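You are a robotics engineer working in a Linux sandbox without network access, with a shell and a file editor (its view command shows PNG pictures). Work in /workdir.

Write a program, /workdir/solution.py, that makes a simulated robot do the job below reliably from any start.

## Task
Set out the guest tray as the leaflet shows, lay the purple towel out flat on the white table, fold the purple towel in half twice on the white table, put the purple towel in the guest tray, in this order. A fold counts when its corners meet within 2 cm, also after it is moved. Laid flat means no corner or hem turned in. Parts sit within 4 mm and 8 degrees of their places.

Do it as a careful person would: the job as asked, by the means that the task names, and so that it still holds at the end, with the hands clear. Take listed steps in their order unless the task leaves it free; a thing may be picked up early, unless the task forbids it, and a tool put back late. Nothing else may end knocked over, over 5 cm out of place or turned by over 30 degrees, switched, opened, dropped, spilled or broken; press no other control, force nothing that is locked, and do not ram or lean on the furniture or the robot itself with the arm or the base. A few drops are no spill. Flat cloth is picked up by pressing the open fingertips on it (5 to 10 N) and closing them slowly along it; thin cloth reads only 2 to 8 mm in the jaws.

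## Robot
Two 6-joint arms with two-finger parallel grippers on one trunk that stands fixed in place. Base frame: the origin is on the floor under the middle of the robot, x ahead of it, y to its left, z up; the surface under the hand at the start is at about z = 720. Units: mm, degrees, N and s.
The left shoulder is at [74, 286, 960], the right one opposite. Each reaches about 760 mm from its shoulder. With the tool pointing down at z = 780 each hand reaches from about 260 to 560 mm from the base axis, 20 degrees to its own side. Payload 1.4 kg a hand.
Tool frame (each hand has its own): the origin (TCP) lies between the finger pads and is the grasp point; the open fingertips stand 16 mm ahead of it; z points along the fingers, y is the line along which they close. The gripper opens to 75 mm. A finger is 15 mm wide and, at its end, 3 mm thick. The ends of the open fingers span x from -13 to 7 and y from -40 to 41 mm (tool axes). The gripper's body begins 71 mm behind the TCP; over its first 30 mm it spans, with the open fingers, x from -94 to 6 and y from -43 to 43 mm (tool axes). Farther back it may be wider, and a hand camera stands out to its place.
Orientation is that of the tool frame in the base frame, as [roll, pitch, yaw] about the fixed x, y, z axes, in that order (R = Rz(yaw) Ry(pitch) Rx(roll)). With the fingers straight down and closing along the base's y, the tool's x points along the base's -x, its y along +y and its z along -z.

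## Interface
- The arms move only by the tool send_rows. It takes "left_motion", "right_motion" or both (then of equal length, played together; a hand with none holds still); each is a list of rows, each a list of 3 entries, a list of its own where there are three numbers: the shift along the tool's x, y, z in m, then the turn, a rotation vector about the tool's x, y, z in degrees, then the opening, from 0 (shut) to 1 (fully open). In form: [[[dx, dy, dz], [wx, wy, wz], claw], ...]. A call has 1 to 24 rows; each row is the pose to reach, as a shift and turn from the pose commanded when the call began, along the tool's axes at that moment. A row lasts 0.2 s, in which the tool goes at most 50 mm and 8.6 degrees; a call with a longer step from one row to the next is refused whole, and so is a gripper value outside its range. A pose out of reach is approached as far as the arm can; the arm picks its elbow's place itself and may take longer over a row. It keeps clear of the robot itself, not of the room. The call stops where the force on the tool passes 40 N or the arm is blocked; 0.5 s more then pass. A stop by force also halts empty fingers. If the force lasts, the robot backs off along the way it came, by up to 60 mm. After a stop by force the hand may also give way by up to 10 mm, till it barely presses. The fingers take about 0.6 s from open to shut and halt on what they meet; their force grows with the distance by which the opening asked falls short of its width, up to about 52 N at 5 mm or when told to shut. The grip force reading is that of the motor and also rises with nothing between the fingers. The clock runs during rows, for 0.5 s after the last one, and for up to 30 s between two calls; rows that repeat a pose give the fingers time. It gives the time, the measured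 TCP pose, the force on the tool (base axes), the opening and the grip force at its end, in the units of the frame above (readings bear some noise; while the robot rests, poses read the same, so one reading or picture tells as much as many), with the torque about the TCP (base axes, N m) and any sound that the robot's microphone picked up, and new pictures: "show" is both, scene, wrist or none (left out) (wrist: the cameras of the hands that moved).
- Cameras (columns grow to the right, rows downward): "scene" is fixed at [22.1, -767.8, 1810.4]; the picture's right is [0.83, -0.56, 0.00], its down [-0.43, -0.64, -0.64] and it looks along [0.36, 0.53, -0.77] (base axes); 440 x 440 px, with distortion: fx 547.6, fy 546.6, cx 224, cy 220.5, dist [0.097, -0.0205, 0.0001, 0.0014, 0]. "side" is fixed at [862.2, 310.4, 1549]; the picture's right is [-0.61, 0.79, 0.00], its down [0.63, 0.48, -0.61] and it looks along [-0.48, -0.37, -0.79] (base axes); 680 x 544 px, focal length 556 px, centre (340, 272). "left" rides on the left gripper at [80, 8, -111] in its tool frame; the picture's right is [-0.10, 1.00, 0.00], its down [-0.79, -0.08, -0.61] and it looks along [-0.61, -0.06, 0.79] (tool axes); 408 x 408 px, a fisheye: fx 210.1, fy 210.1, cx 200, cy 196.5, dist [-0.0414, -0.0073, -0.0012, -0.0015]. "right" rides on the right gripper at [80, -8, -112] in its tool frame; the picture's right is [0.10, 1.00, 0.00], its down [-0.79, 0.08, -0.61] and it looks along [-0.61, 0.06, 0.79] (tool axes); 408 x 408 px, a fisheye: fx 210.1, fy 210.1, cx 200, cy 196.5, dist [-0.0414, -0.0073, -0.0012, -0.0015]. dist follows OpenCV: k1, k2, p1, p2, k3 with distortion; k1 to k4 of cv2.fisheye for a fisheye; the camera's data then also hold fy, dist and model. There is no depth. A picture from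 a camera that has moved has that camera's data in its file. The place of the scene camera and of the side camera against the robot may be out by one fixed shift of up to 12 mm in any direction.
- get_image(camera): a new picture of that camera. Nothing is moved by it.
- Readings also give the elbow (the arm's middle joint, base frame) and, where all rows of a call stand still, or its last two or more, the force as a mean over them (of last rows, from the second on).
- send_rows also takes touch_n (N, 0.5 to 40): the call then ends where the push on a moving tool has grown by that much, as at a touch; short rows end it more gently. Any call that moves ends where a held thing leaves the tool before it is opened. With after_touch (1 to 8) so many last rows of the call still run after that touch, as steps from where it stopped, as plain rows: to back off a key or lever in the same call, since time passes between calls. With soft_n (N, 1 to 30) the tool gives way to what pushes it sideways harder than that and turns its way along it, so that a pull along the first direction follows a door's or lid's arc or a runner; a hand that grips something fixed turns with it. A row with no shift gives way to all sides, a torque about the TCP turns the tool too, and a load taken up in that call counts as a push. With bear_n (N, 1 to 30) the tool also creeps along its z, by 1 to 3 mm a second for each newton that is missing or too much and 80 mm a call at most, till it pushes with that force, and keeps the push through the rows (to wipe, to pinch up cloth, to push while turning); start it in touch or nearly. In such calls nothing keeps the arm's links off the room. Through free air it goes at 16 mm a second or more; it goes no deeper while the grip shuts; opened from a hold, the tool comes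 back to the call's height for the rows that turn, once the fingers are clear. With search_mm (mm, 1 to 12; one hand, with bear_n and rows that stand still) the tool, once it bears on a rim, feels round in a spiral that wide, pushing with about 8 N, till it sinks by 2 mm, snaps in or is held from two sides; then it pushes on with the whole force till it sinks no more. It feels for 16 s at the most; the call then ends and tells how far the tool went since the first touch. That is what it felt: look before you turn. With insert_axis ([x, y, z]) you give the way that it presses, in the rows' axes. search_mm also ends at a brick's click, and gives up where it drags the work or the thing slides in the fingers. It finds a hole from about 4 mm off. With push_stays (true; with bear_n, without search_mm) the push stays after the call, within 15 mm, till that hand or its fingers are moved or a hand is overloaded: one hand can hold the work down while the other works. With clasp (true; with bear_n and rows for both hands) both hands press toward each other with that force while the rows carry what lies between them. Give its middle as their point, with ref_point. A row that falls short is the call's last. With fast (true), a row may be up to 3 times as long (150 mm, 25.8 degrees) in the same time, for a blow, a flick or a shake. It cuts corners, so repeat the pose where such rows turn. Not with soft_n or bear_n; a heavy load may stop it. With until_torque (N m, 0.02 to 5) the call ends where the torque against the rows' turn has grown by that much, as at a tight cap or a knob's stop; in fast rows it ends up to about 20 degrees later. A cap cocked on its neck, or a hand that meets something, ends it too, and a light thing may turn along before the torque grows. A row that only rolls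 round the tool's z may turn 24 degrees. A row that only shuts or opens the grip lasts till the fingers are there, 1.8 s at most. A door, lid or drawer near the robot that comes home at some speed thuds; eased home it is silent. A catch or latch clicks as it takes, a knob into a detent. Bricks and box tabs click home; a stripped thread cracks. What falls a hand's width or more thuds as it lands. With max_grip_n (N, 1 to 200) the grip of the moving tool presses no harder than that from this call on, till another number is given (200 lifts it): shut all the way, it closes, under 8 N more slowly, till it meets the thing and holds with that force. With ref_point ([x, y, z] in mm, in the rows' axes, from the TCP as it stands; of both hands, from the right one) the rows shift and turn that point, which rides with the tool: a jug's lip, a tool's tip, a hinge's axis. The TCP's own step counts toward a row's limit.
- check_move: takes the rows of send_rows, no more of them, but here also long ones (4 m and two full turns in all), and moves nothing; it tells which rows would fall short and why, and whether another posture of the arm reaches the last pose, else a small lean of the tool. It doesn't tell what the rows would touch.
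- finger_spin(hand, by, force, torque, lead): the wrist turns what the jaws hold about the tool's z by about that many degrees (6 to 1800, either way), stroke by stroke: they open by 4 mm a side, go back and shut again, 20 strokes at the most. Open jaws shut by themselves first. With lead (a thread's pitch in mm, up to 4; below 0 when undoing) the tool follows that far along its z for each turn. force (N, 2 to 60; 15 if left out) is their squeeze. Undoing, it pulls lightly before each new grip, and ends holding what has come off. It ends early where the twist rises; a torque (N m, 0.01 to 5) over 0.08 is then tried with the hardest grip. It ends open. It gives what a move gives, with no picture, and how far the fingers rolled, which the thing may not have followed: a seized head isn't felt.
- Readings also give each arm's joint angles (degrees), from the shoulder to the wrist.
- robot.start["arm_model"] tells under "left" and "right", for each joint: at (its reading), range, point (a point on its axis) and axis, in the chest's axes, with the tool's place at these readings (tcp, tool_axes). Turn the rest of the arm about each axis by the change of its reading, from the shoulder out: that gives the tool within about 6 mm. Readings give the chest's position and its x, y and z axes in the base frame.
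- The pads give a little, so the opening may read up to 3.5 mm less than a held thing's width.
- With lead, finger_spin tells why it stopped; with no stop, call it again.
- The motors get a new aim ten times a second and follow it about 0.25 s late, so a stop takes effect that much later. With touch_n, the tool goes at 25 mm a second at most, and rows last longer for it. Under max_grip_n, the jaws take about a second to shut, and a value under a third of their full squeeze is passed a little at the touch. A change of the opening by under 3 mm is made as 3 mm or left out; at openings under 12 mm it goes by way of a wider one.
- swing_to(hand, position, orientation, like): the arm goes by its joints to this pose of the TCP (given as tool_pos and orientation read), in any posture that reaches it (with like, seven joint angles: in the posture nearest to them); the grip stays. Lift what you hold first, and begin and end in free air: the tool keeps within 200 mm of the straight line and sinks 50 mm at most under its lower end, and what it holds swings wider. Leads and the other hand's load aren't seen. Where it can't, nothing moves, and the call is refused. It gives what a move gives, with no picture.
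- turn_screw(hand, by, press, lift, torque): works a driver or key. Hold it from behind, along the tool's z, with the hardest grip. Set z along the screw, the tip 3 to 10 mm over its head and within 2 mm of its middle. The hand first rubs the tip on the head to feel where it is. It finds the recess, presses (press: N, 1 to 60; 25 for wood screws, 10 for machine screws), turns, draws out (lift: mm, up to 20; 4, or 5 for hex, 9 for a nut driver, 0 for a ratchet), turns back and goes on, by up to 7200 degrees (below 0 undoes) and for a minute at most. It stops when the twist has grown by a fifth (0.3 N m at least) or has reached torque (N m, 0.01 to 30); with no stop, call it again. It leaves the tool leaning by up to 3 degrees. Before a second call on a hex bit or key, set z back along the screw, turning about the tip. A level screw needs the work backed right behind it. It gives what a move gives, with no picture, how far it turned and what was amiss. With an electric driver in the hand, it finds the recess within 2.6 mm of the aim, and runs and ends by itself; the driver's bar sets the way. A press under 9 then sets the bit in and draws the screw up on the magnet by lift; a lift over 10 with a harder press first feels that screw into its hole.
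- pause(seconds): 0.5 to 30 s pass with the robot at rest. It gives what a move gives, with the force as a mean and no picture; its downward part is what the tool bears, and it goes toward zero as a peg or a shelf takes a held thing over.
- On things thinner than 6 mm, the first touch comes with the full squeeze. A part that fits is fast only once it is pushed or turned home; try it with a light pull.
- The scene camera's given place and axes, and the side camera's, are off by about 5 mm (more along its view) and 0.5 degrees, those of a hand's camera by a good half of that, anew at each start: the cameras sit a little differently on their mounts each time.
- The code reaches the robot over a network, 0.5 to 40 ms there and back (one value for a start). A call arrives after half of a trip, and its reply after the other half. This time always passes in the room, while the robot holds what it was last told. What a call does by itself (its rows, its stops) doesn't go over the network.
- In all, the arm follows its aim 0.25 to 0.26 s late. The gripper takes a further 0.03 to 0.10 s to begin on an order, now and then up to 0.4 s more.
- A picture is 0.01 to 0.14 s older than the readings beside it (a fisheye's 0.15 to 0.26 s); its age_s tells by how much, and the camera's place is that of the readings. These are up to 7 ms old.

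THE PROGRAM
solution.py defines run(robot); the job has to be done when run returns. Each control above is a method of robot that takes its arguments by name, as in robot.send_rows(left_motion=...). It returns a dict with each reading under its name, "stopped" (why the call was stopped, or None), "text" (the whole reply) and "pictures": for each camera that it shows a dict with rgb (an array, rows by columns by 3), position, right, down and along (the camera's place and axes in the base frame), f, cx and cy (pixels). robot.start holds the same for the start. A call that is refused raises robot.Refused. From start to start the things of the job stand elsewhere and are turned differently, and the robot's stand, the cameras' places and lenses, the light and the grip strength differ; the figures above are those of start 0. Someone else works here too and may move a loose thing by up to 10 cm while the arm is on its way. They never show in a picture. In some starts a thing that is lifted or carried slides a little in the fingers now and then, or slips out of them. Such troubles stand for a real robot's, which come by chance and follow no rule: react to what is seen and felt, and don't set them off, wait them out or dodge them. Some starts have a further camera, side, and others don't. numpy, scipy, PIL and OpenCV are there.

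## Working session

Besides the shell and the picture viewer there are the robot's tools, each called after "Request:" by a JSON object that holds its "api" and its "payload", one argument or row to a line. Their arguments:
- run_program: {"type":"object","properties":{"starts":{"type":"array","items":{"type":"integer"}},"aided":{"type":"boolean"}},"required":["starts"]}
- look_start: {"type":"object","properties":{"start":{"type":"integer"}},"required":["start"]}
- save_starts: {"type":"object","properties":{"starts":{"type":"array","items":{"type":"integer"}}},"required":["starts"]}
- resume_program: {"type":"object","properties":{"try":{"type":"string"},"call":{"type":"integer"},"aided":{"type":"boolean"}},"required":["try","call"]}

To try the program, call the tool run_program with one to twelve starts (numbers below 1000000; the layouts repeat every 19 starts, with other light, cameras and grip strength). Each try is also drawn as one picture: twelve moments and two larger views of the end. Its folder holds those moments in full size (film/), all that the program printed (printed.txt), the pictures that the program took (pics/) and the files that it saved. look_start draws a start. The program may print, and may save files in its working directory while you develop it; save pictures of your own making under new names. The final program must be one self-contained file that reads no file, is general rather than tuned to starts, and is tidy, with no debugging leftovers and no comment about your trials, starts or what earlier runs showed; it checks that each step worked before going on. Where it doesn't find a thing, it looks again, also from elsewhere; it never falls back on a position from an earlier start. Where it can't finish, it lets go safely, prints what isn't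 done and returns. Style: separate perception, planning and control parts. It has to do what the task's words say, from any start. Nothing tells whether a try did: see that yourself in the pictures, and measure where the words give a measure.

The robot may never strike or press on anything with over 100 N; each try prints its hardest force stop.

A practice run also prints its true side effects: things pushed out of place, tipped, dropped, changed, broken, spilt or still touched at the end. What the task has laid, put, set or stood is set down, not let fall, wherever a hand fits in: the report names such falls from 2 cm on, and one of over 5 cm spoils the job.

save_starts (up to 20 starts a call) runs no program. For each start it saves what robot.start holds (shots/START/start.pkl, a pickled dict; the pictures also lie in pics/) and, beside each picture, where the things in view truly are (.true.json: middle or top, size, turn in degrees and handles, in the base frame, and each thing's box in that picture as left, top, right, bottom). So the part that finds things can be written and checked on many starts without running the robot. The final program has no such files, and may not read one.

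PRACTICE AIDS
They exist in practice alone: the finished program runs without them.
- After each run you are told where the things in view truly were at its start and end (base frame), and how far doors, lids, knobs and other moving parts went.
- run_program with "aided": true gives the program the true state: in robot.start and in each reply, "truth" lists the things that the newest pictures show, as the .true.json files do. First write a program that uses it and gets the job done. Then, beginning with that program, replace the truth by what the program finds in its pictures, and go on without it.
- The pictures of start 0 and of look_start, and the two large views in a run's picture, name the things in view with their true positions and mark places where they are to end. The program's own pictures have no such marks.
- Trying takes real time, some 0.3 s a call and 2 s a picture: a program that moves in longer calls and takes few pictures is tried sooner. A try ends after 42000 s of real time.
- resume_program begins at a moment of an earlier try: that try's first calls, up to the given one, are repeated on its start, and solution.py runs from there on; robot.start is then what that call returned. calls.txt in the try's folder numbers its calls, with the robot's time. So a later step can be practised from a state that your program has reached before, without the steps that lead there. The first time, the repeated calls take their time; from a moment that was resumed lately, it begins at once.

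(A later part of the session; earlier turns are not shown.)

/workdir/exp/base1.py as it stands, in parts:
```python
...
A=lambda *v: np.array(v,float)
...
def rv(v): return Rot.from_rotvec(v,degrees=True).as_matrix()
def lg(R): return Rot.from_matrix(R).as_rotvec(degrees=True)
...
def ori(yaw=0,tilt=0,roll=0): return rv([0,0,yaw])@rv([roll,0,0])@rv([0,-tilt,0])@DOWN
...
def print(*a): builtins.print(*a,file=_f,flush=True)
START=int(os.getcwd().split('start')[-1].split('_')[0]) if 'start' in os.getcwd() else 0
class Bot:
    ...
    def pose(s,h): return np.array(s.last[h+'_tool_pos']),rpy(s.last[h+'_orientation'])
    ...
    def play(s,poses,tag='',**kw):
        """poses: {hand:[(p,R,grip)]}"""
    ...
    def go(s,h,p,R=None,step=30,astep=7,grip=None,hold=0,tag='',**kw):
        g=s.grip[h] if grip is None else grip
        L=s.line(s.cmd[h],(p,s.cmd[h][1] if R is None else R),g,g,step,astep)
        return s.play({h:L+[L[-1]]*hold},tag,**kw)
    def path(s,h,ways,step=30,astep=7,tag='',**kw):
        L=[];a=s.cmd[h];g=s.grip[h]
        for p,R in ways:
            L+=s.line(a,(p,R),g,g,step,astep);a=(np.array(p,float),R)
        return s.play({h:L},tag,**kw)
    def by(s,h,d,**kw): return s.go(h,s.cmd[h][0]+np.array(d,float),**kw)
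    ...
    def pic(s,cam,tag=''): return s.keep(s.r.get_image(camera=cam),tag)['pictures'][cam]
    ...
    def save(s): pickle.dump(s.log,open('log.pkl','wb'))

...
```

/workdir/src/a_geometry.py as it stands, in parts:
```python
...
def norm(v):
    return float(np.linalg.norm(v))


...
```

```bash
cd /workdir
cat > exp/e5.py <<'E'
import sys;sys.path.insert(0,'/workdir/exp')
from base1 import *
def run(robot):
    b=Bot(robot);rng=np.random.default_rng(START);h='right';v=START//19
    T=np.array(b.truth['bamboo guest tray']['centre'][:2])
    try:
        b.go('left',[320,330,950],ori(0,5))
        if v==0:
            b.go(h,[330,-130,860],ori(90,70))
            for yaw in(0,90,45):
                for g in (1,0): b.go('left',[330,70,900],ori(yaw),grip=g,hold=2);b.pic('right','finger')
            b.go('left',[320,330,950],ori(0,5))
            b.go(h,[400,-300,900],ori(0))
            for n,t in b.truth.items():
                if any(k in n for k in('lotion','dish','guest soap','jar')):
                    c=t['centre'];b.go(h,[c[0],c[1],860 if 'lotion' in n else 825],ori(-90 if 'lotion' not in n else 0),hold=1,show='wrist',tag='part')
                    b.go(h,[c[0]+10,c[1],860 if 'lotion' in n else 830],ori(20),hold=1,show='wrist',tag='part')
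            return
        b.quiet=True
        for trial in range(6):
            p=A(T[0]+rng.uniform(-90,90),T[1]-60,880);R=ori(0 if trial%2 else -60)
            b.go(h,p+[0,-150,60],R);b.go(h,p+[0,0,40],R);b.go(h,p,R,step=10,hold=1);E=[]
            for k in range(7):
                e=p-b.pose(h)[0];w=lg(R@b.pose(h)[1].T);E.append(np.r_[e,np.linalg.norm(w)])
                c=b.cmd[h]
                if v==1: b.go(h,c[0]+e,c[1],hold=1)
                if v==2: b.go(h,c[0]+e*.6,rv(w*.6)@c[1],hold=1)
                if v==3:
                    q=c[0]+e*.8;L=[(q+A(np.cos(a*2.1),np.sin(a*2.1),(-1)**a*.7)*r,c[1],1) for a,r in enumerate([3,2.5,2,1.5,1,.5,0,0])];b.play({h:L})
                if v==4:
                    q=c[0]+e*.8;b.play({h:[(q+[0,0,12],c[1],1)]*2+[(q+[0,0,z],c[1],1) for z in(8,4,2,0,0)]})
            print(' '.join(str(e) for e in E),b.last['clock'])
            d=[]
            for k in range(4): b.by(h,[0,0,-8],step=4);d.append(b.pose(h)[0]-p)
            print('    down',*d)
    finally: b.save()
E
cp exp/e5.py solution.py
```

```text
(no output)
```

Request:
{"api": "run_program", "payload": {
  "starts": [0,19,38,57,76],
  "aided": true
}}

```text
start 0: the program ran to its end; ended at 60 s after 26 calls; force stops 0; side effects: none; picture: runs/006_start0/film.png
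truly, at the start (base frame, mm): small shampoo bottle middle [465.0, -385.0, 770.0], turned -83.0 degrees; small conditioner bottle middle [530.0, -315.0, 770.0], turned -84.0 degrees; small body wash bottle middle [530.0, -385.0, 770.0], turned -97.0 degrees; small lotion bottle middle [465.0, -315.0, 770.0], turned -97.0 degrees; china soap dish middle [375.0, -323.0, 736.0], turned -88.0 degrees; guest soap middle [290.0, -395.0, 739.0], turned -92.0 degrees; cotton pad jar middle [387.0, -403.0, 756.0], turned -90.0 degrees; wooden jar lid middle [278.0, -320.0, 737.0], turned -88.0 degrees; purple towel middle [584.0, 277.0, 733.0], its own corners [[713.0, 147.0, 727.0], [669.0, 414.0, 723.0], [427.0, 391.0, 725.0], [495.0, 143.0, 723.0]], 53% lying open; white table top [615.0, -260.0, 720.0], turned -90.0 degrees; guest tray top [405.0, -55.0, 734.0], turned -90.0 degrees; green work board middle [395.0, -190.0, 724.0], turned -90.0 degrees; bamboo guest tray middle [405.0, -112.0, 741.0], turned -90.0 degrees; guest tray leaflet middle [755.0, -262.0, 853.0], turned -97.0 degrees
truly, at the end (base frame, mm): small shampoo bottle middle [465.0, -385.0, 770.0], turned -83.0 degrees; small conditioner bottle middle [530.0, -315.0, 770.0], turned -84.0 degrees; small body wash bottle middle [530.0, -385.0, 770.0], turned -97.0 degrees; small lotion bottle middle [465.0, -315.0, 770.0], turned -97.0 degrees; china soap dish middle [375.0, -323.0, 736.0], turned -88.0 degrees; guest soap middle [290.0, -395.0, 739.0], turned -92.0 degrees; cotton pad jar middle [387.0, -403.0, 756.0], turned -90.0 degrees; wooden jar lid middle [278.0, -320.0, 737.0], turned -88.0 degrees; purple towel middle [584.0, 277.0, 733.0], its own corners [[713.0, 147.0, 727.0], [669.0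, 414.0, 723.0], [427.0, 391.0, 725.0], [495.0, 143.0, 723.0]], 53% lying open; white table top [615.0, -260.0, 720.0], turned -90.0 degrees; guest tray top [405.0, -55.0, 734.0], turned -90.0 degrees; green work board middle [395.0, -190.0, 724.0], turned -90.0 degrees; bamboo guest tray middle [405.0, -112.0, 741.0], turned -90.0 degrees

start 19: the program ran to its end; ended at 97 s after 85 calls; force stops 0; side effects: none; picture: runs/006_start19/film.png
truly, at the start (base frame, mm): small shampoo bottle middle [465.0, -385.0, 770.0], turned -83.0 degrees; small conditioner bottle middle [530.0, -315.0, 770.0], turned -84.0 degrees; small body wash bottle middle [530.0, -385.0, 770.0], turned -97.0 degrees; small lotion bottle middle [465.0, -315.0, 770.0], turned -97.0 degrees; china soap dish middle [375.0, -323.0, 736.0], turned -88.0 degrees; guest soap middle [290.0, -395.0, 739.0], turned -92.0 degrees; cotton pad jar middle [387.0, -403.0, 756.0], turned -90.0 degrees; wooden jar lid middle [278.0, -320.0, 737.0], turned -88.0 degrees; purple towel middle [584.0, 277.0, 733.0], its own corners [[713.0, 147.0, 727.0], [669.0, 414.0, 723.0], [427.0, 391.0, 725.0], [495.0, 143.0, 723.0]], 53% lying open; white table top [615.0, -260.0, 720.0], turned -90.0 degrees; guest tray top [405.0, -55.0, 734.0], turned -90.0 degrees; green work board middle [395.0, -190.0, 724.0], turned -90.0 degrees; bamboo guest tray middle [405.0, -112.0, 741.0], turned -90.0 degrees; guest tray leaflet middle [755.0, -262.0, 853.0], turned -97.0 degrees
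truly, at the end (base frame, mm): small shampoo bottle middle [465.0, -385.0, 770.0], turned -83.0 degrees; small conditioner bottle middle [530.0, -315.0, 770.0], turned -84.0 degrees; small body wash bottle middle [530.0, -385.0, 770.0], turned -97.0 degrees; small lotion bottle middle [465.0, -315.0, 770.0], turned -97.0 degrees; china soap dish middle [375.0, -323.0, 736.0], turned -88.0 degrees; guest soap middle [290.0, -395.0, 739.0], turned -92.0 degrees; cotton pad jar middle [387.0, -403.0, 756.0], turned -90.0 degrees; wooden jar lid middle [278.0, -320.0, 737.0], turned -88.0 degrees; purple towel middle [584.0, 277.0, 733.0], its own corners [[713.0, 147.0, 727.0], [669.0, 414.0, 723.0], [427.0, 391.0, 725.0], [495.0, 143.0, 723.0]], 53% lying open; white table top [615.0, -260.0, 720.0], turned -90.0 degrees; guest tray top [405.0, -55.0, 734.0], turned -90.0 degrees; bamboo guest tray middle [405.0, -112.0, 741.0], turned -90.0 degrees; green work board middle [395.0, -190.0, 724.0], turned -90.0 degrees; guest tray leaflet middle [755.0, -262.0, 853.0], turned -97.0 degrees

start 38: the program ran to its end; ended at 98 s after 85 calls; force stops 0; side effects: none; picture: runs/006_start38/film.png
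truly, at the start (base frame, mm): small shampoo bottle middle [465.0, -385.0, 770.0], turned -83.0 degrees; small conditioner bottle middle [530.0, -315.0, 770.0], turned -84.0 degrees; small body wash bottle middle [530.0, -385.0, 770.0], turned -97.0 degrees; small lotion bottle middle [465.0, -315.0, 770.0], turned -97.0 degrees; china soap dish middle [375.0, -323.0, 736.0], turned -88.0 degrees; guest soap middle [290.0, -395.0, 739.0], turned -92.0 degrees; cotton pad jar middle [387.0, -403.0, 756.0], turned -90.0 degrees; wooden jar lid middle [278.0, -320.0, 737.0], turned -88.0 degrees; purple towel middle [584.0, 277.0, 733.0], its own corners [[713.0, 147.0, 727.0], [669.0, 414.0, 723.0], [427.0, 391.0, 725.0], [495.0, 143.0, 723.0]], 53% lying open; white table top [615.0, -260.0, 720.0], turned -90.0 degrees; guest tray top [405.0, -55.0, 734.0], turned -90.0 degrees; green work board middle [395.0, -190.0, 724.0], turned -90.0 degrees; bamboo guest tray middle [405.0, -112.0, 741.0], turned -90.0 degrees
truly, at the end (base frame, mm): small shampoo bottle middle [465.0, -385.0, 770.0], turned -83.0 degrees; small conditioner bottle middle [530.0, -315.0, 770.0], turned -84.0 degrees; small body wash bottle middle [530.0, -385.0, 770.0], turned -97.0 degrees; small lotion bottle middle [465.0, -315.0, 770.0], turned -97.0 degrees; china soap dish middle [375.0, -323.0, 736.0], turned -88.0 degrees; guest soap middle [290.0, -395.0, 739.0], turned -92.0 degrees; cotton pad jar middle [387.0, -403.0, 756.0], turned -90.0 degrees; wooden jar lid middle [278.0, -320.0, 737.0], turned -88.0 degrees; purple towel middle [584.0, 277.0, 733.0], its own corners [[713.0, 147.0, 727.0], [669.0, 414.0, 723.0], [427.0, 391.0, 725.0], [495.0, 143.0, 723.0]], 53%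 lying open; white table top [615.0, -260.0, 720.0], turned -90.0 degrees; guest tray top [405.0, -55.0, 734.0], turned -90.0 degrees; green work board middle [395.0, -190.0, 724.0], turned -90.0 degrees; bamboo guest tray middle [405.0, -112.0, 741.0], turned -90.0 degrees; guest tray leaflet middle [755.0, -262.0, 853.0], turned -97.0 degrees

start 57: the program ran to its end; ended at 147 s after 85 calls; force stops 0; side effects: none; picture: runs/006_start57/film.png
truly, at the start (base frame, mm): small shampoo bottle middle [465.0, -385.0, 770.0], turned -83.0 degrees; small conditioner bottle middle [530.0, -315.0, 770.0], turned -84.0 degrees; small body wash bottle middle [530.0, -385.0, 770.0], turned -97.0 degrees; small lotion bottle middle [465.0, -315.0, 770.0], turned -97.0 degrees; china soap dish middle [375.0, -323.0, 736.0], turned -88.0 degrees; guest soap middle [290.0, -395.0, 739.0], turned -92.0 degrees; cotton pad jar middle [387.0, -403.0, 756.0], turned -90.0 degrees; wooden jar lid middle [278.0, -320.0, 737.0], turned -88.0 degrees; purple towel middle [584.0, 277.0, 733.0], its own corners [[713.0, 147.0, 727.0], [669.0, 414.0, 723.0], [427.0, 391.0, 725.0], [495.0, 143.0, 723.0]], 53% lying open; white table top [615.0, -260.0, 720.0], turned -90.0 degrees; guest tray top [405.0, -55.0, 734.0], turned -90.0 degrees; bamboo guest tray middle [405.0, -112.0, 741.0], turned -90.0 degrees; green work board middle [395.0, -190.0, 724.0], turned -90.0 degrees
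truly, at the end (base frame, mm): small shampoo bottle middle [465.0, -385.0, 770.0], turned -83.0 degrees; small conditioner bottle middle [530.0, -315.0, 770.0], turned -84.0 degrees; small body wash bottle middle [530.0, -385.0, 770.0], turned -97.0 degrees; small lotion bottle middle [465.0, -315.0, 770.0], turned -97.0 degrees; china soap dish middle [375.0, -323.0, 736.0], turned -88.0 degrees; guest soap middle [290.0, -395.0, 739.0], turned -92.0 degrees; cotton pad jar middle [387.0, -403.0, 756.0], turned -90.0 degrees; wooden jar lid middle [278.0, -320.0, 737.0], turned -88.0 degrees; purple towel middle [584.0, 277.0, 733.0], its own corners [[713.0, 147.0, 727.0], [669.0, 414.0, 723.0], [427.0, 391.0, 725.0], [495.0, 143.0, 723.0]], 53% lying open; white table top [615.0, -260.0, 720.0], turned -90.0 degrees; guest tray top [405.0, -55.0, 734.0], turned -90.0 degrees; green work board middle [395.0, -190.0, 724.0], turned -90.0 degrees; bamboo guest tray middle [405.0, -112.0, 741.0], turned -90.0 degrees; guest tray leaflet middle [755.0, -262.0, 853.0], turned -97.0 degrees

start 76: the program ran to its end; ended at 141 s after 85 calls; force stops 0; side effects: none; picture: runs/006_start76/film.png
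truly, at the start (base frame, mm): small shampoo bottle middle [465.0, -385.0, 770.0], turned -83.0 degrees; small conditioner bottle middle [530.0, -315.0, 770.0], turned -84.0 degrees; small body wash bottle middle [530.0, -385.0, 770.0], turned -97.0 degrees; small lotion bottle middle [465.0, -315.0, 770.0], turned -97.0 degrees; china soap dish middle [375.0, -323.0, 736.0], turned -88.0 degrees; guest soap middle [290.0, -395.0, 739.0], turned -92.0 degrees; cotton pad jar middle [387.0, -403.0, 756.0], turned -90.0 degrees; wooden jar lid middle [278.0, -320.0, 737.0], turned -88.0 degrees; purple towel middle [584.0, 277.0, 733.0], its own corners [[713.0, 147.0, 727.0], [669.0, 414.0, 723.0], [427.0, 391.0, 725.0], [495.0, 143.0, 723.0]], 53% lying open; white table top [615.0, -260.0, 720.0], turned -90.0 degrees; guest tray top [405.0, -55.0, 734.0], turned -90.0 degrees; bamboo guest tray middle [405.0, -112.0, 741.0], turned -90.0 degrees; green work board middle [395.0, -190.0, 724.0], turned -90.0 degrees
truly, at the end (base frame, mm): small shampoo bottle middle [465.0, -385.0, 770.0], turned -83.0 degrees; small conditioner bottle middle [530.0, -315.0, 770.0], turned -84.0 degrees; small body wash bottle middle [530.0, -385.0, 770.0], turned -97.0 degrees; small lotion bottle middle [465.0, -315.0, 770.0], turned -97.0 degrees; china soap dish middle [375.0, -323.0, 736.0], turned -88.0 degrees; guest soap middle [290.0, -395.0, 739.0], turned -92.0 degrees; cotton pad jar middle [387.0, -403.0, 756.0], turned -90.0 degrees; wooden jar lid middle [278.0, -320.0, 737.0], turned -88.0 degrees; purple towel middle [584.0, 277.0, 733.0], its own corners [[713.0, 147.0, 727.0], [669.0, 414.0, 723.0], [427.0, 391.0, 725.0], [495.0, 143.0, 723.0]], 53%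 lying open; white table top [615.0, -260.0, 720.0], turned -90.0 degrees; guest tray top [405.0, -55.0, 734.0], turned -90.0 degrees; green work board middle [395.0, -190.0, 724.0], turned -90.0 degrees; bamboo guest tray middle [405.0, -112.0, 741.0], turned -90.0 degrees; guest tray leaflet middle [755.0, -262.0, 853.0], turned -97.0 degrees
```

```bash
cd /workdir && ls -la . exp src runs
```

```text
.:
total 88
drwxr-xr-x  9 agent agent 4096 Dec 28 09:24 .
drwxr-xr-x 22 root  root  4096 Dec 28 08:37 ..
drwxr-xr-x  3 agent agent 4096 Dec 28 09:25 exp
-rw-r--r--  1 agent agent  542 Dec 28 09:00 lastrun.py
drwxr-xr-x  2 agent agent 4096 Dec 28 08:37 pics
drwxr-xr-x 17 agent agent 4096 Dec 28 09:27 runs
drwxr-xr-x 21 agent agent 4096 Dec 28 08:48 shots
-rw-r--r--  1 agent agent 1971 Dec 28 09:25 solution.py
drwxr-xr-x  2 agent agent 4096 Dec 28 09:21 src
drwxr-xr-x  3 agent agent 4096 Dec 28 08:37 start0
-rw-r--r--  1 agent agent 1214 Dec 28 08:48 t1.py
-rw-r--r--  1 agent agent  500 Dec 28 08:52 t2.py
-rw-r--r--  1 agent agent 1092 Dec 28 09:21 t3.py
-rw-r--r--  1 agent agent  695 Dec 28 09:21 t4.py
-rw-r--r--  1 agent agent 1865 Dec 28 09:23 t5.py
-rw-r--r--  1 agent agent  797 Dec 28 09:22 t6.py
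-rw-r--r--  1 agent agent 2121 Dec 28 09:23 t7.py
-rw-r--r--  1 agent agent  713 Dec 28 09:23 t8.py
-rw-r--r--  1 agent agent 1427 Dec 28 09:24 t9.py
drwxr-xr-x  2 agent agent 4096 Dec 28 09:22 tmp
-rw-r--r--  1 agent agent  821 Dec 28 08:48 tools_mont.py

exp:
total 52
drwxr-xr-x 3 agent agent 4096 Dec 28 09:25 .
drwxr-xr-x 9 agent agent 4096 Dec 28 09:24 ..
drwxr-xr-x 2 agent agent 4096 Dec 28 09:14 __pycache__
-rw-r--r-- 1 agent agent 1789 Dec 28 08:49 base0.py
-rw-r--r-- 1 agent agent 4857 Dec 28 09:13 base1.py
-rw-r--r-- 1 agent agent 1114 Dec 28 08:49 e1.py
-rw-r--r-- 1 agent agent  923 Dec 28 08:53 e2.py
-rw-r--r-- 1 agent agent 3031 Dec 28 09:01 e3.py
-rw-r--r-- 1 agent agent 1477 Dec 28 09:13 e4.py
-rw-r--r-- 1 agent agent 1971 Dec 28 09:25 e5.py
-rw-r--r-- 1 agent agent 6659 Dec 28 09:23 trk.py

runs:
total 68
drwxr-xr-x 17 agent agent 4096 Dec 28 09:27 .
drwxr-xr-x  9 agent agent 4096 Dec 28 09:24 ..
drwxr-xr-x  4 agent agent 4096 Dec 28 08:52 002_start0
drwxr-xr-x  4 agent agent 4096 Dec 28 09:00 003_start0
drwxr-xr-x  4 agent agent 4096 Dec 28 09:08 004_start0
drwxr-xr-x  4 agent agent 4096 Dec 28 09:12 004_start19
drwxr-xr-x  4 agent agent 4096 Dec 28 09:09 004_start38
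drwxr-xr-x  4 agent agent 4096 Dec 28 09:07 004_start57
drwxr-xr-x  4 agent agent 4096 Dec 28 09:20 005_start0
drwxr-xr-x  4 agent agent 4096 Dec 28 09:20 005_start2
drwxr-xr-x  4 agent agent 4096 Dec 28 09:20 005_start5
drwxr-xr-x  4 agent agent 4096 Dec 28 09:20 005_start7
drwxr-xr-x  4 agent agent 4096 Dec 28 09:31 006_start0
drwxr-xr-x  4 agent agent 4096 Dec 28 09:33 006_start19
drwxr-xr-x  4 agent agent 4096 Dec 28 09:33 006_start38
drwxr-xr-x  4 agent agent 4096 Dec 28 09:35 006_start57
drwxr-xr-x  4 agent agent 4096 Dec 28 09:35 006_start76

src:
total 12
drwxr-xr-x 2 agent agent 4096 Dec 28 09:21 .
drwxr-xr-x 9 agent agent 4096 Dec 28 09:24 ..
-rw-r--r-- 1 agent agent 2520 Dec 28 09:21 a_geometry.py
```

```bash
cd /workdir && cat exp/base1.py && cat exp/trk.py && cat src/a_geometry.py
```

```text
import numpy as np, cv2, pickle, time
from scipy.spatial.transform import Rotation as Rot
np.set_printoptions(precision=1,suppress=True,linewidth=200)
A=lambda *v: np.array(v,float)
def rpy(o): return Rot.from_euler('xyz',o,degrees=True).as_matrix()
def rv(v): return Rot.from_rotvec(v,degrees=True).as_matrix()
def lg(R): return Rot.from_matrix(R).as_rotvec(degrees=True)
DOWN=np.diag([-1.,1,-1])
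def ori(yaw=0,tilt=0,roll=0): return rv([0,0,yaw])@rv([roll,0,0])@rv([0,-tilt,0])@DOWN
def unit(v): v=np.array(v,float);return v/np.linalg.norm(v)
import os
def wall():
    open('.t','w').write('x');return os.stat('.t').st_mtime
T0=wall()
_f=open('out.txt','w')
import builtins
def print(*a): builtins.print(*a,file=_f,flush=True)
START=int(os.getcwd().split('start')[-1].split('_')[0]) if 'start' in os.getcwd() else 0
class Bot:
    def __init__(s,robot):
        s.r=robot;s.last=robot.start;s.log=[];s.truth={};s.quiet=False
        s.grip={h:s.last[h+'_gripper_width']/75 if s.last[h+'_gripper_width']<74 else 1.0 for h in('left','right')}
        for h in s.grip:
            if s.last[h+'_gripper_width']<15 and s.last[h+'_grasp_force']>5: s.grip[h]=0.
        s.cmd={h:s.pose(h) for h in s.grip}
        s.keep(robot.start,'start')
    def pose(s,h): return np.array(s.last[h+'_tool_pos']),rpy(s.last[h+'_orientation'])
    def keep(s,res,tag=''):
        if 'clock' in res: s.last=res
        for t in res.get('truth',[]): s.truth[t['name']]=t
        s.log.append((tag,dict(s.last,pictures=res.get('pictures',{}),truth=dict(s.truth))));return res
    def say(s,tag,h):
        res=s.last;p1,R1=s.pose(h);p,R=s.cmd[h]
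        if not s.quiet: print(tag,h[0],'#',len(s.log)-1,'t',res['clock'],'wall',int(wall()-T0),'at',p1,'lag',p1-p,lg(R1@R.T),'F',res[h+'_force'],'w',res[h+'_gripper_width'],res[h+'_grasp_force'],(res['stopped'] or '')[:60], [k+':'+str(v) for k,v in res.items() if 'short' in k or 'sound' in k])
    def play(s,poses,tag='',**kw):
        """poses: {hand:[(p,R,grip)]}"""
        n=len(next(iter(poses.values())));k=0
        while k<n:
            m=min(n,k+24);args={}
            for h,L in poses.items():
                p0,R0=s.cmd[h]
                args[h+'_motion']=[[list(R0.T@(p-p0)/1000),list(lg(R0.T@R)),float(g)] for p,R,g in L[k:m]]
            k2=dict(kw)
            if m<n: k2.pop('show',None)
            res=s.keep(s.r.send_rows(**args,**k2),tag)
            for h,L in poses.items():
                s.cmd[h]=L[m-1][:2];s.grip[h]=L[m-1][2]
                if res['stopped'] or 'bear_n' in kw or np.linalg.norm(s.pose(h)[0]-s.cmd[h][0])>25: s.cmd[h]=s.pose(h)
            k=m
            if res['stopped']: break
        for h in poses: s.say(tag,h)
        return res
    def line(s,a,b,g0,g1,step=30,astep=7,n=None):
        (p0,R0),(p,R)=a,b;p=np.array(p,float);w=lg(R0.T@R)
        n=n or int(max(1,np.ceil(np.linalg.norm(p-p0)/step),np.ceil(np.linalg.norm(w)/astep)))
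        return [(p0+(p-p0)*k/n,R0@rv(w*k/n),g0+(g1-g0)*k/n) for k in range(1,n+1)]
    def go(s,h,p,R=None,step=30,astep=7,grip=None,hold=0,tag='',**kw):
        g=s.grip[h] if grip is None else grip
        L=s.line(s.cmd[h],(p,s.cmd[h][1] if R is None else R),g,g,step,astep)
        return s.play({h:L+[L[-1]]*hold},tag,**kw)
    def path(s,h,ways,step=30,astep=7,tag='',**kw):
        L=[];a=s.cmd[h];g=s.grip[h]
        for p,R in ways:
            L+=s.line(a,(p,R),g,g,step,astep);a=(np.array(p,float),R)
        return s.play({h:L},tag,**kw)
    def by(s,h,d,**kw): return s.go(h,s.cmd[h][0]+np.array(d,float),**kw)
    def jaw(s,h,g,n=3,tag='jaw',**kw): return s.play({h:s.line(s.cmd[h],s.cmd[h],s.grip[h],g,n=n)+[(*s.cmd[h],g)]*2},tag,**kw)
    def pic(s,cam,tag=''): return s.keep(s.r.get_image(camera=cam),tag)['pictures'][cam]
    def towel(s,tag=''):
        t=s.truth['purple towel'];C=np.array(t['own_corners'])
        print('TOWEL',tag,C.astype(int).tolist(),'sides',np.linalg.norm(C-np.roll(C,-1,0),axis=1).astype(int),'top',t['top_z'],'open',t['lies_open'],{k:v for k,v in t.items() if k not in('name','centre','corners','top_z','own_corners','lies_open')} or '');return C
    def save(s): pickle.dump(s.log,open('log.pkl','wb'))

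    def sync(s,h): s.cmd[h]=s.pose(h)
    def settle(s,h,p,R=None,tol=2.5,n=2,tag='settle'):
        for k in range(n):
            e=np.array(p)-s.pose(h)[0]
            if np.linalg.norm(e)<tol: break
            s.by(h,e,tag=tag)
    def pinch(s,h,g,R,op=0.6,force=7,n=7,z=720,shift=None,show=None):
        s.go(h,[*g,z+34],R,grip=op,tag='over');s.settle(h,[*g,z+32],n=1)
        s.by(h,[0,0,-30],step=5,touch_n=3,tag='touch')
        a=s.cmd[h];b=(a[0]+(A(*shift,0) if shift is not None else 0),a[1])
        L=[(*a,op)]*2+s.line(a,b,op,0,n=n)+[(*b,0)]*2
        s.play({h:L},'close',bear_n=force,**({'show':show} if show else {}))
        s.cmd[h]=(s.cmd[h][0]+s.cmd[h][1][:,2]*15,R)
import sys;sys.path.insert(0,'/workdir/src')
from a_geometry import *
import pickle
np.set_printoptions(precision=2,suppress=True,linewidth=200)
class View:
    def __init__(s,pic):
        s.rgb=np.asarray(pic['rgb']);s.f=vec(pic['f'],pic.get('fy',pic['f']));s.c=vec(pic['cx'],pic['cy']);s.k=np.array(pic['dist'])
        U,_,Vt=np.linalg.svd(np.array([pic['right'],pic['down'],pic['along']]).T)
        s.read=Pose(pic['position'],U@Vt);s.pose=s.read
        s.im=s.rgb.astype(np.float32)
    def lens(s,Q):
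        r=np.hypot(Q[...,0],Q[...,1])+1e-9;t=np.arctan2(r,Q[...,2]);t2=np.minimum(t*t,2.0);k=s.k
        d=t*(1+t2*(k[0]+t2*(k[1]+t2*(k[2]+t2*k[3]))))
        return Q[...,:2]*(d/r)[...,None]*s.f+s.c
    def project(s,P,pose=None): return s.lens((pose or s.pose).inward(P))
    def sight(s,uv):
        q=(np.asarray(uv,float)-s.c)/s.f;d=np.linalg.norm(q,axis=-1)+1e-9;t=d.copy();k=s.k
        for _ in range(8):
            t2=np.minimum(t*t,2.0);t=d/(1+t2*(k[0]+t2*(k[1]+t2*(k[2]+t2*k[3]))))
        return np.concatenate([q*(np.sin(t)/d)[...,None],np.cos(t)[...,None]],-1)
    def on_plane(s,uv,z):
        d=s.sight(uv)@s.pose.R.T
        return s.pose.p+d*((z-s.pose.p[2])/np.minimum(d[...,2],-1e-3))[...,None]
def sample(im,uv):
    sh=uv.shape[:-1];m=uv.reshape(-1,1,2).astype(np.float32) if uv.ndim!=3 else uv.astype(np.float32)
    if m.shape[0]>30000: m=uv.reshape(-1,2);return np.concatenate([sample(im,m[i:i+30000]) for i in range(0,len(m),30000)]).reshape(sh+im.shape[2:])
    return cv2.remap(im,m,None,cv2.INTER_LINEAR,borderMode=cv2.BORDER_REPLICATE).reshape(sh+im.shape[2:])
def load(run,tag=None):
    out=[]
    for t,r in pickle.load(open(f'/workdir/runs/{run}/log.pkl','rb')):
        if tag and t!=tag: continue
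        for h in('left','right'):
            if h in r['pictures']:
                v=View(r['pictures'][h]);v.hand=h;v.r=r;v.tool=Pose(r[h+'_tool_pos'],Rotation.from_euler('xyz',r[h+'_orientation'],degrees=True).as_matrix());v.w=r[h+'_gripper_width'];v.q=np.array(r[h+'_joint angles']);out.append(v)
    return out
GEO=dict(rx0=-96.,rx1=-32.,rx2=32.,rx3=96.,ry=-61.5,rr=17.9,rz=748.,jx=63.8,jy=-114.1,jr=26.7,jz=746.2,div=-36.1,bx=-10.2,by=-77.5)
def model(G=GEO):
    P=[];N=[];W=[];K=[]
    def seg(a,b,z,w,k,n=None,step=6):
        a=vec(*a);b=vec(*b);m=int(norm(b-a)/step);d=unit(b-a)
        for t in (np.arange(m)+.5)/m: P.append([*(a+(b-a)*t),z]);N.append([d[1],-d[0],0]);W.append(w);K.append(k)
    def ring(c,r,z,k):
        for a in np.arange(0,360,12): d=direction(a);P.append([*(vec(*c)+d*r),z]);N.append([*d,0]);W.append(1.5);K.append(k)
    seg((-131,-145),(-131,145),754,3,0);seg((131,-145),(131,145),754,3,1);seg((-126,-150),(126,-150),754,3,2);seg((-126,150),(126,150),754,3,3);seg((-126,G['div']),(126,G['div']),754,3,4)
    for i in range(4): ring((G[f'rx{i}'],G['ry']),G['rr'],G['rz'],5+i)
    ring((G['jx'],G['jy']),G['jr'],G['jz'],9)
    x,y=G['bx'],G['by'];c=[(x-165,y-240),(x+165,y-240),(x+165,y+240),(x-165,y+240)]
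    for i in range(4): seg(c[i],c[(i+1)%4],728,0,10+i,step=10)
    return map(np.array,(P,N,W,K))
def prep(v):
    if hasattr(v,'F'): return
    im=v.im;hsv=cv2.cvtColor(cv2.GaussianBlur(v.rgb,(0,0),1),cv2.COLOR_RGB2HSV).astype(float);H,S,Vv=hsv[...,0]*2,hsv[...,1]/255,hsv[...,2]
    v.wood=((H>18)&(H<46)&(S>0.36)&(Vv>45)).astype(np.float32);v.green=((H>85)&(H<185)&(S>0.12)&(Vv>30)&(Vv<140)).astype(np.float32)
    v.F=im[...,0]-0.7*im[...,2];v.L=im.mean(2)
    dark=((Vv<72)&(S<0.22)).astype(np.uint8)
    n,lab=cv2.connectedComponents(cv2.morphologyEx(dark,cv2.MORPH_OPEN,np.ones((3,3))));hand=lab==lab[360,200]
    yy,xx=np.mgrid[:408,:408];out=np.hypot(xx-v.c[0],yy-v.c[1])>208
    v.bad=cv2.dilate((hand|out).astype(np.uint8),np.ones((5,5))).astype(np.float32);v.bad[:3]=v.bad[-3:]=1;v.bad[:,:3]=v.bad[:,-3:]=1
def jac(v,P,pose):
    uv=v.project(P,pose);J=np.stack([(v.project(P,pose.nudged(np.eye(6)[i]*.1))-uv)/.1 for i in range(6)],-1);return uv,J
def measure(v,P,N,W,pose,rng):
    uv=v.project(P,pose);T=np.cross(N,UP);t=v.project(P+T,pose)-uv;t/=np.linalg.norm(t,axis=1)[:,None]+1e-9
    n=np.c_[t[:,1],-t[:,0]];s=np.sum((v.project(P+N,pose)-uv)*n,1);n*=np.sign(s)[:,None];s=np.abs(s)
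    d=np.arange(-rng,rng+.01,.25);base=uv[:,None]+n[:,None]*d[None,:,None]
    w=np.maximum(W*s,0.9)
    def at(im,off): return sum(sample(im,base+(n*off[:,None]+t*k)[:,None]) for k in(-1,0,1))/3
    a=at(v.F,w-.8)-at(v.F,w+.9);b=at(v.F,-w+.8)-at(v.F,-w-.9)
    stripe=2*np.sqrt(np.maximum(a+3,0)*np.maximum(b+3,0))-6
    o=np.ones(len(P));edge=(at(v.L,o)-at(v.L,-o))*.4*(at(v.green,-3*o)>.3)
    sc=np.where((W>0)[:,None],stripe*(sample(v.wood,base)>.3),edge)
    sc=np.minimum(sc,60)*np.exp(-.5*(d/(rng*1.2))**2) if rng>3 else sc
    k=sc.argmax(1);i=np.arange(len(P));best=sc[i,k]
    ok=(best>5)&(k>0)&(k<len(d)-1)&(sample(v.bad,uv)<.1)&(sample(v.bad,base[i,k])<.1)&(pose.inward(P)[:,2]>20)
    return n,d[k],ok,sample(v.bad,uv)<.1
def fine(v,P,N,W,pose,ranges=(10,7,5,3,2,2),sig=vec(30,30,30,5,5,5)):
    p0=pose
    for rng in ranges:
        n,d,ok,vis=measure(v,P,N,W,pose,rng);uv,J=jac(v,P,pose);A=np.einsum('ni,nij->nj',n,J)[ok];r=d[ok];x=np.zeros(6);off=p0.step_to(pose)
        w0=np.where(W[ok]>0,1,.3)
        for c in(rng,rng/2,rng/4,rng/5):
            w=w0/(1+((r-A@x)/c)**2)**2;H=A.T@(A*w[:,None])+np.diag(1/sig**2);x=np.linalg.solve(H,A.T@(w*r)-off/sig**2)
        pose=pose.nudged(x)
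    res=r-A@x;return pose,dict(n=int((abs(res)<.7).sum()),vis=int(vis.sum()),rms=float(np.sqrt(np.mean(res[abs(res)<1]**2))),H=H,ok=ok,res=res,A=A)
def coarse(v,T,pose):
    g=np.stack(np.meshgrid(np.arange(-215,200,10.),np.arange(-360,210,10.)),-1).reshape(-1,2)
    tray=(abs(g[:,0])<134)&(abs(g[:,1])<153);board=(abs(g[:,0]+10)<165)&(abs(g[:,1]+78)<240)&~tray
    P=np.c_[g+T,np.where(tray,750,np.where(board,728,720))];p0=pose
    for sg in(10,5,2.5):
        ok=cv2.GaussianBlur(1-v.bad,(0,0),sg)+1e-3
        Wd=cv2.GaussianBlur(v.wood*(1-v.bad),(0,0),sg)/ok;Gr=cv2.GaussianBlur(v.green*(1-v.bad),(0,0),sg)/ok
        vis=sample(v.bad,v.project(P,pose))<.1
        def f(x):
            uv=v.project(P[vis],p0.nudged(x));return np.r_[sample(Wd,uv)-tray[vis],sample(Gr,uv)-board[vis],x/vec(15,15,10,5,5,5)]
        x=p0.step_to(pose)
        for it in range(6):
            r=f(x);J=np.stack([(f(x+e)-f(x-e))/2/e.sum() for e in np.diag([2,2,2,.5,.5,.5])],1);x=x-np.linalg.solve(J.T@J,J.T@r)
        pose=p0.nudged(x)
    return pose
def draw(v,P,pose,sc=2,col=(0,255,255)):
    im=cv2.resize(v.rgb[...,::-1],None,fx=sc,fy=sc,interpolation=cv2.INTER_CUBIC)
    for u in v.project(P,pose): cv2.circle(im,(int((u[0]+.5)*sc),int((u[1]+.5)*sc)),1,col,-1)
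    return im
import math

import cv2
import numpy as np
from scipy import ndimage, optimize
from scipy.spatial.transform import Rotation

# =============================================================================
# Geometry
# =============================================================================

UP = np.array([0.0, 0.0, 1.0])
FINGERS_DOWN = np.diag([-1.0, 1.0, -1.0])


def vec(*values):
    return np.array(values, float)


def norm(v):
    return float(np.linalg.norm(v))


def unit(v):
    return np.asarray(v, float) / max(norm(v), 1e-9)


def at_height(xy, z):
    return vec(xy[0], xy[1], z)


def heading(v):
    return math.degrees(math.atan2(v[1], v[0]))


def direction(degrees):
    return vec(math.cos(math.radians(degrees)), math.sin(math.radians(degrees)))


def wrap(degrees, period=360.0):
    return (degrees + period / 2) % period - period / 2


def turn(rotation_vector):
    """Rotation matrix of a rotation vector in degrees."""
    return cv2.Rodrigues(np.radians(np.asarray(rotation_vector, float)))[0]


def turn_vector(matrix):
    return Rotation.from_matrix(matrix).as_rotvec(degrees=True)


def hand_axes(yaw=0.0, lean=0.0, towards=None):
    """Fingers down, turned by yaw, their tips then swung by lean to the heading `towards`."""
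    way = direction(yaw if towards is None else towards)
    return turn(vec(way[1], -way[0], 0.0) * lean) @ turn([0, 0, yaw]) @ FINGERS_DOWN


class Pose:
    """A rigid frame: place p in mm and axes R as columns."""

    def __init__(self, p=(0.0, 0.0, 0.0), R=None):
        self.p = np.array(p, float)
        self.R = np.eye(3) if R is None else np.array(R, float)

    def __matmul__(self, other):
        return Pose(self.p + self.R @ other.p, self.R @ other.R)

    def inverse(self):
        return Pose(-self.R.T @ self.p, self.R.T)

    def outward(self, points):
        return np.asarray(points, float) @ self.R.T + self.p

    def inward(self, points):
        return (np.asarray(points, float) - self.p) @ self.R

    def shifted(self, shift):
        return Pose(self.p + shift, self.R)

    def nudged(self, step):
        """Shifted by step[:3] and turned about its own origin by step[3:], in outer axes."""
        return Pose(self.p + step[:3], turn(step[3:]) @ self.R)

    def step_to(self, other):
        return np.r_[other.p - self.p, turn_vector(other.R @ self.R.T)]

    def blend(self, other, share):
        return self.nudged(self.step_to(other) * share)

    @property
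    def yaw(self):
        return heading(self.R[:, 0])
```

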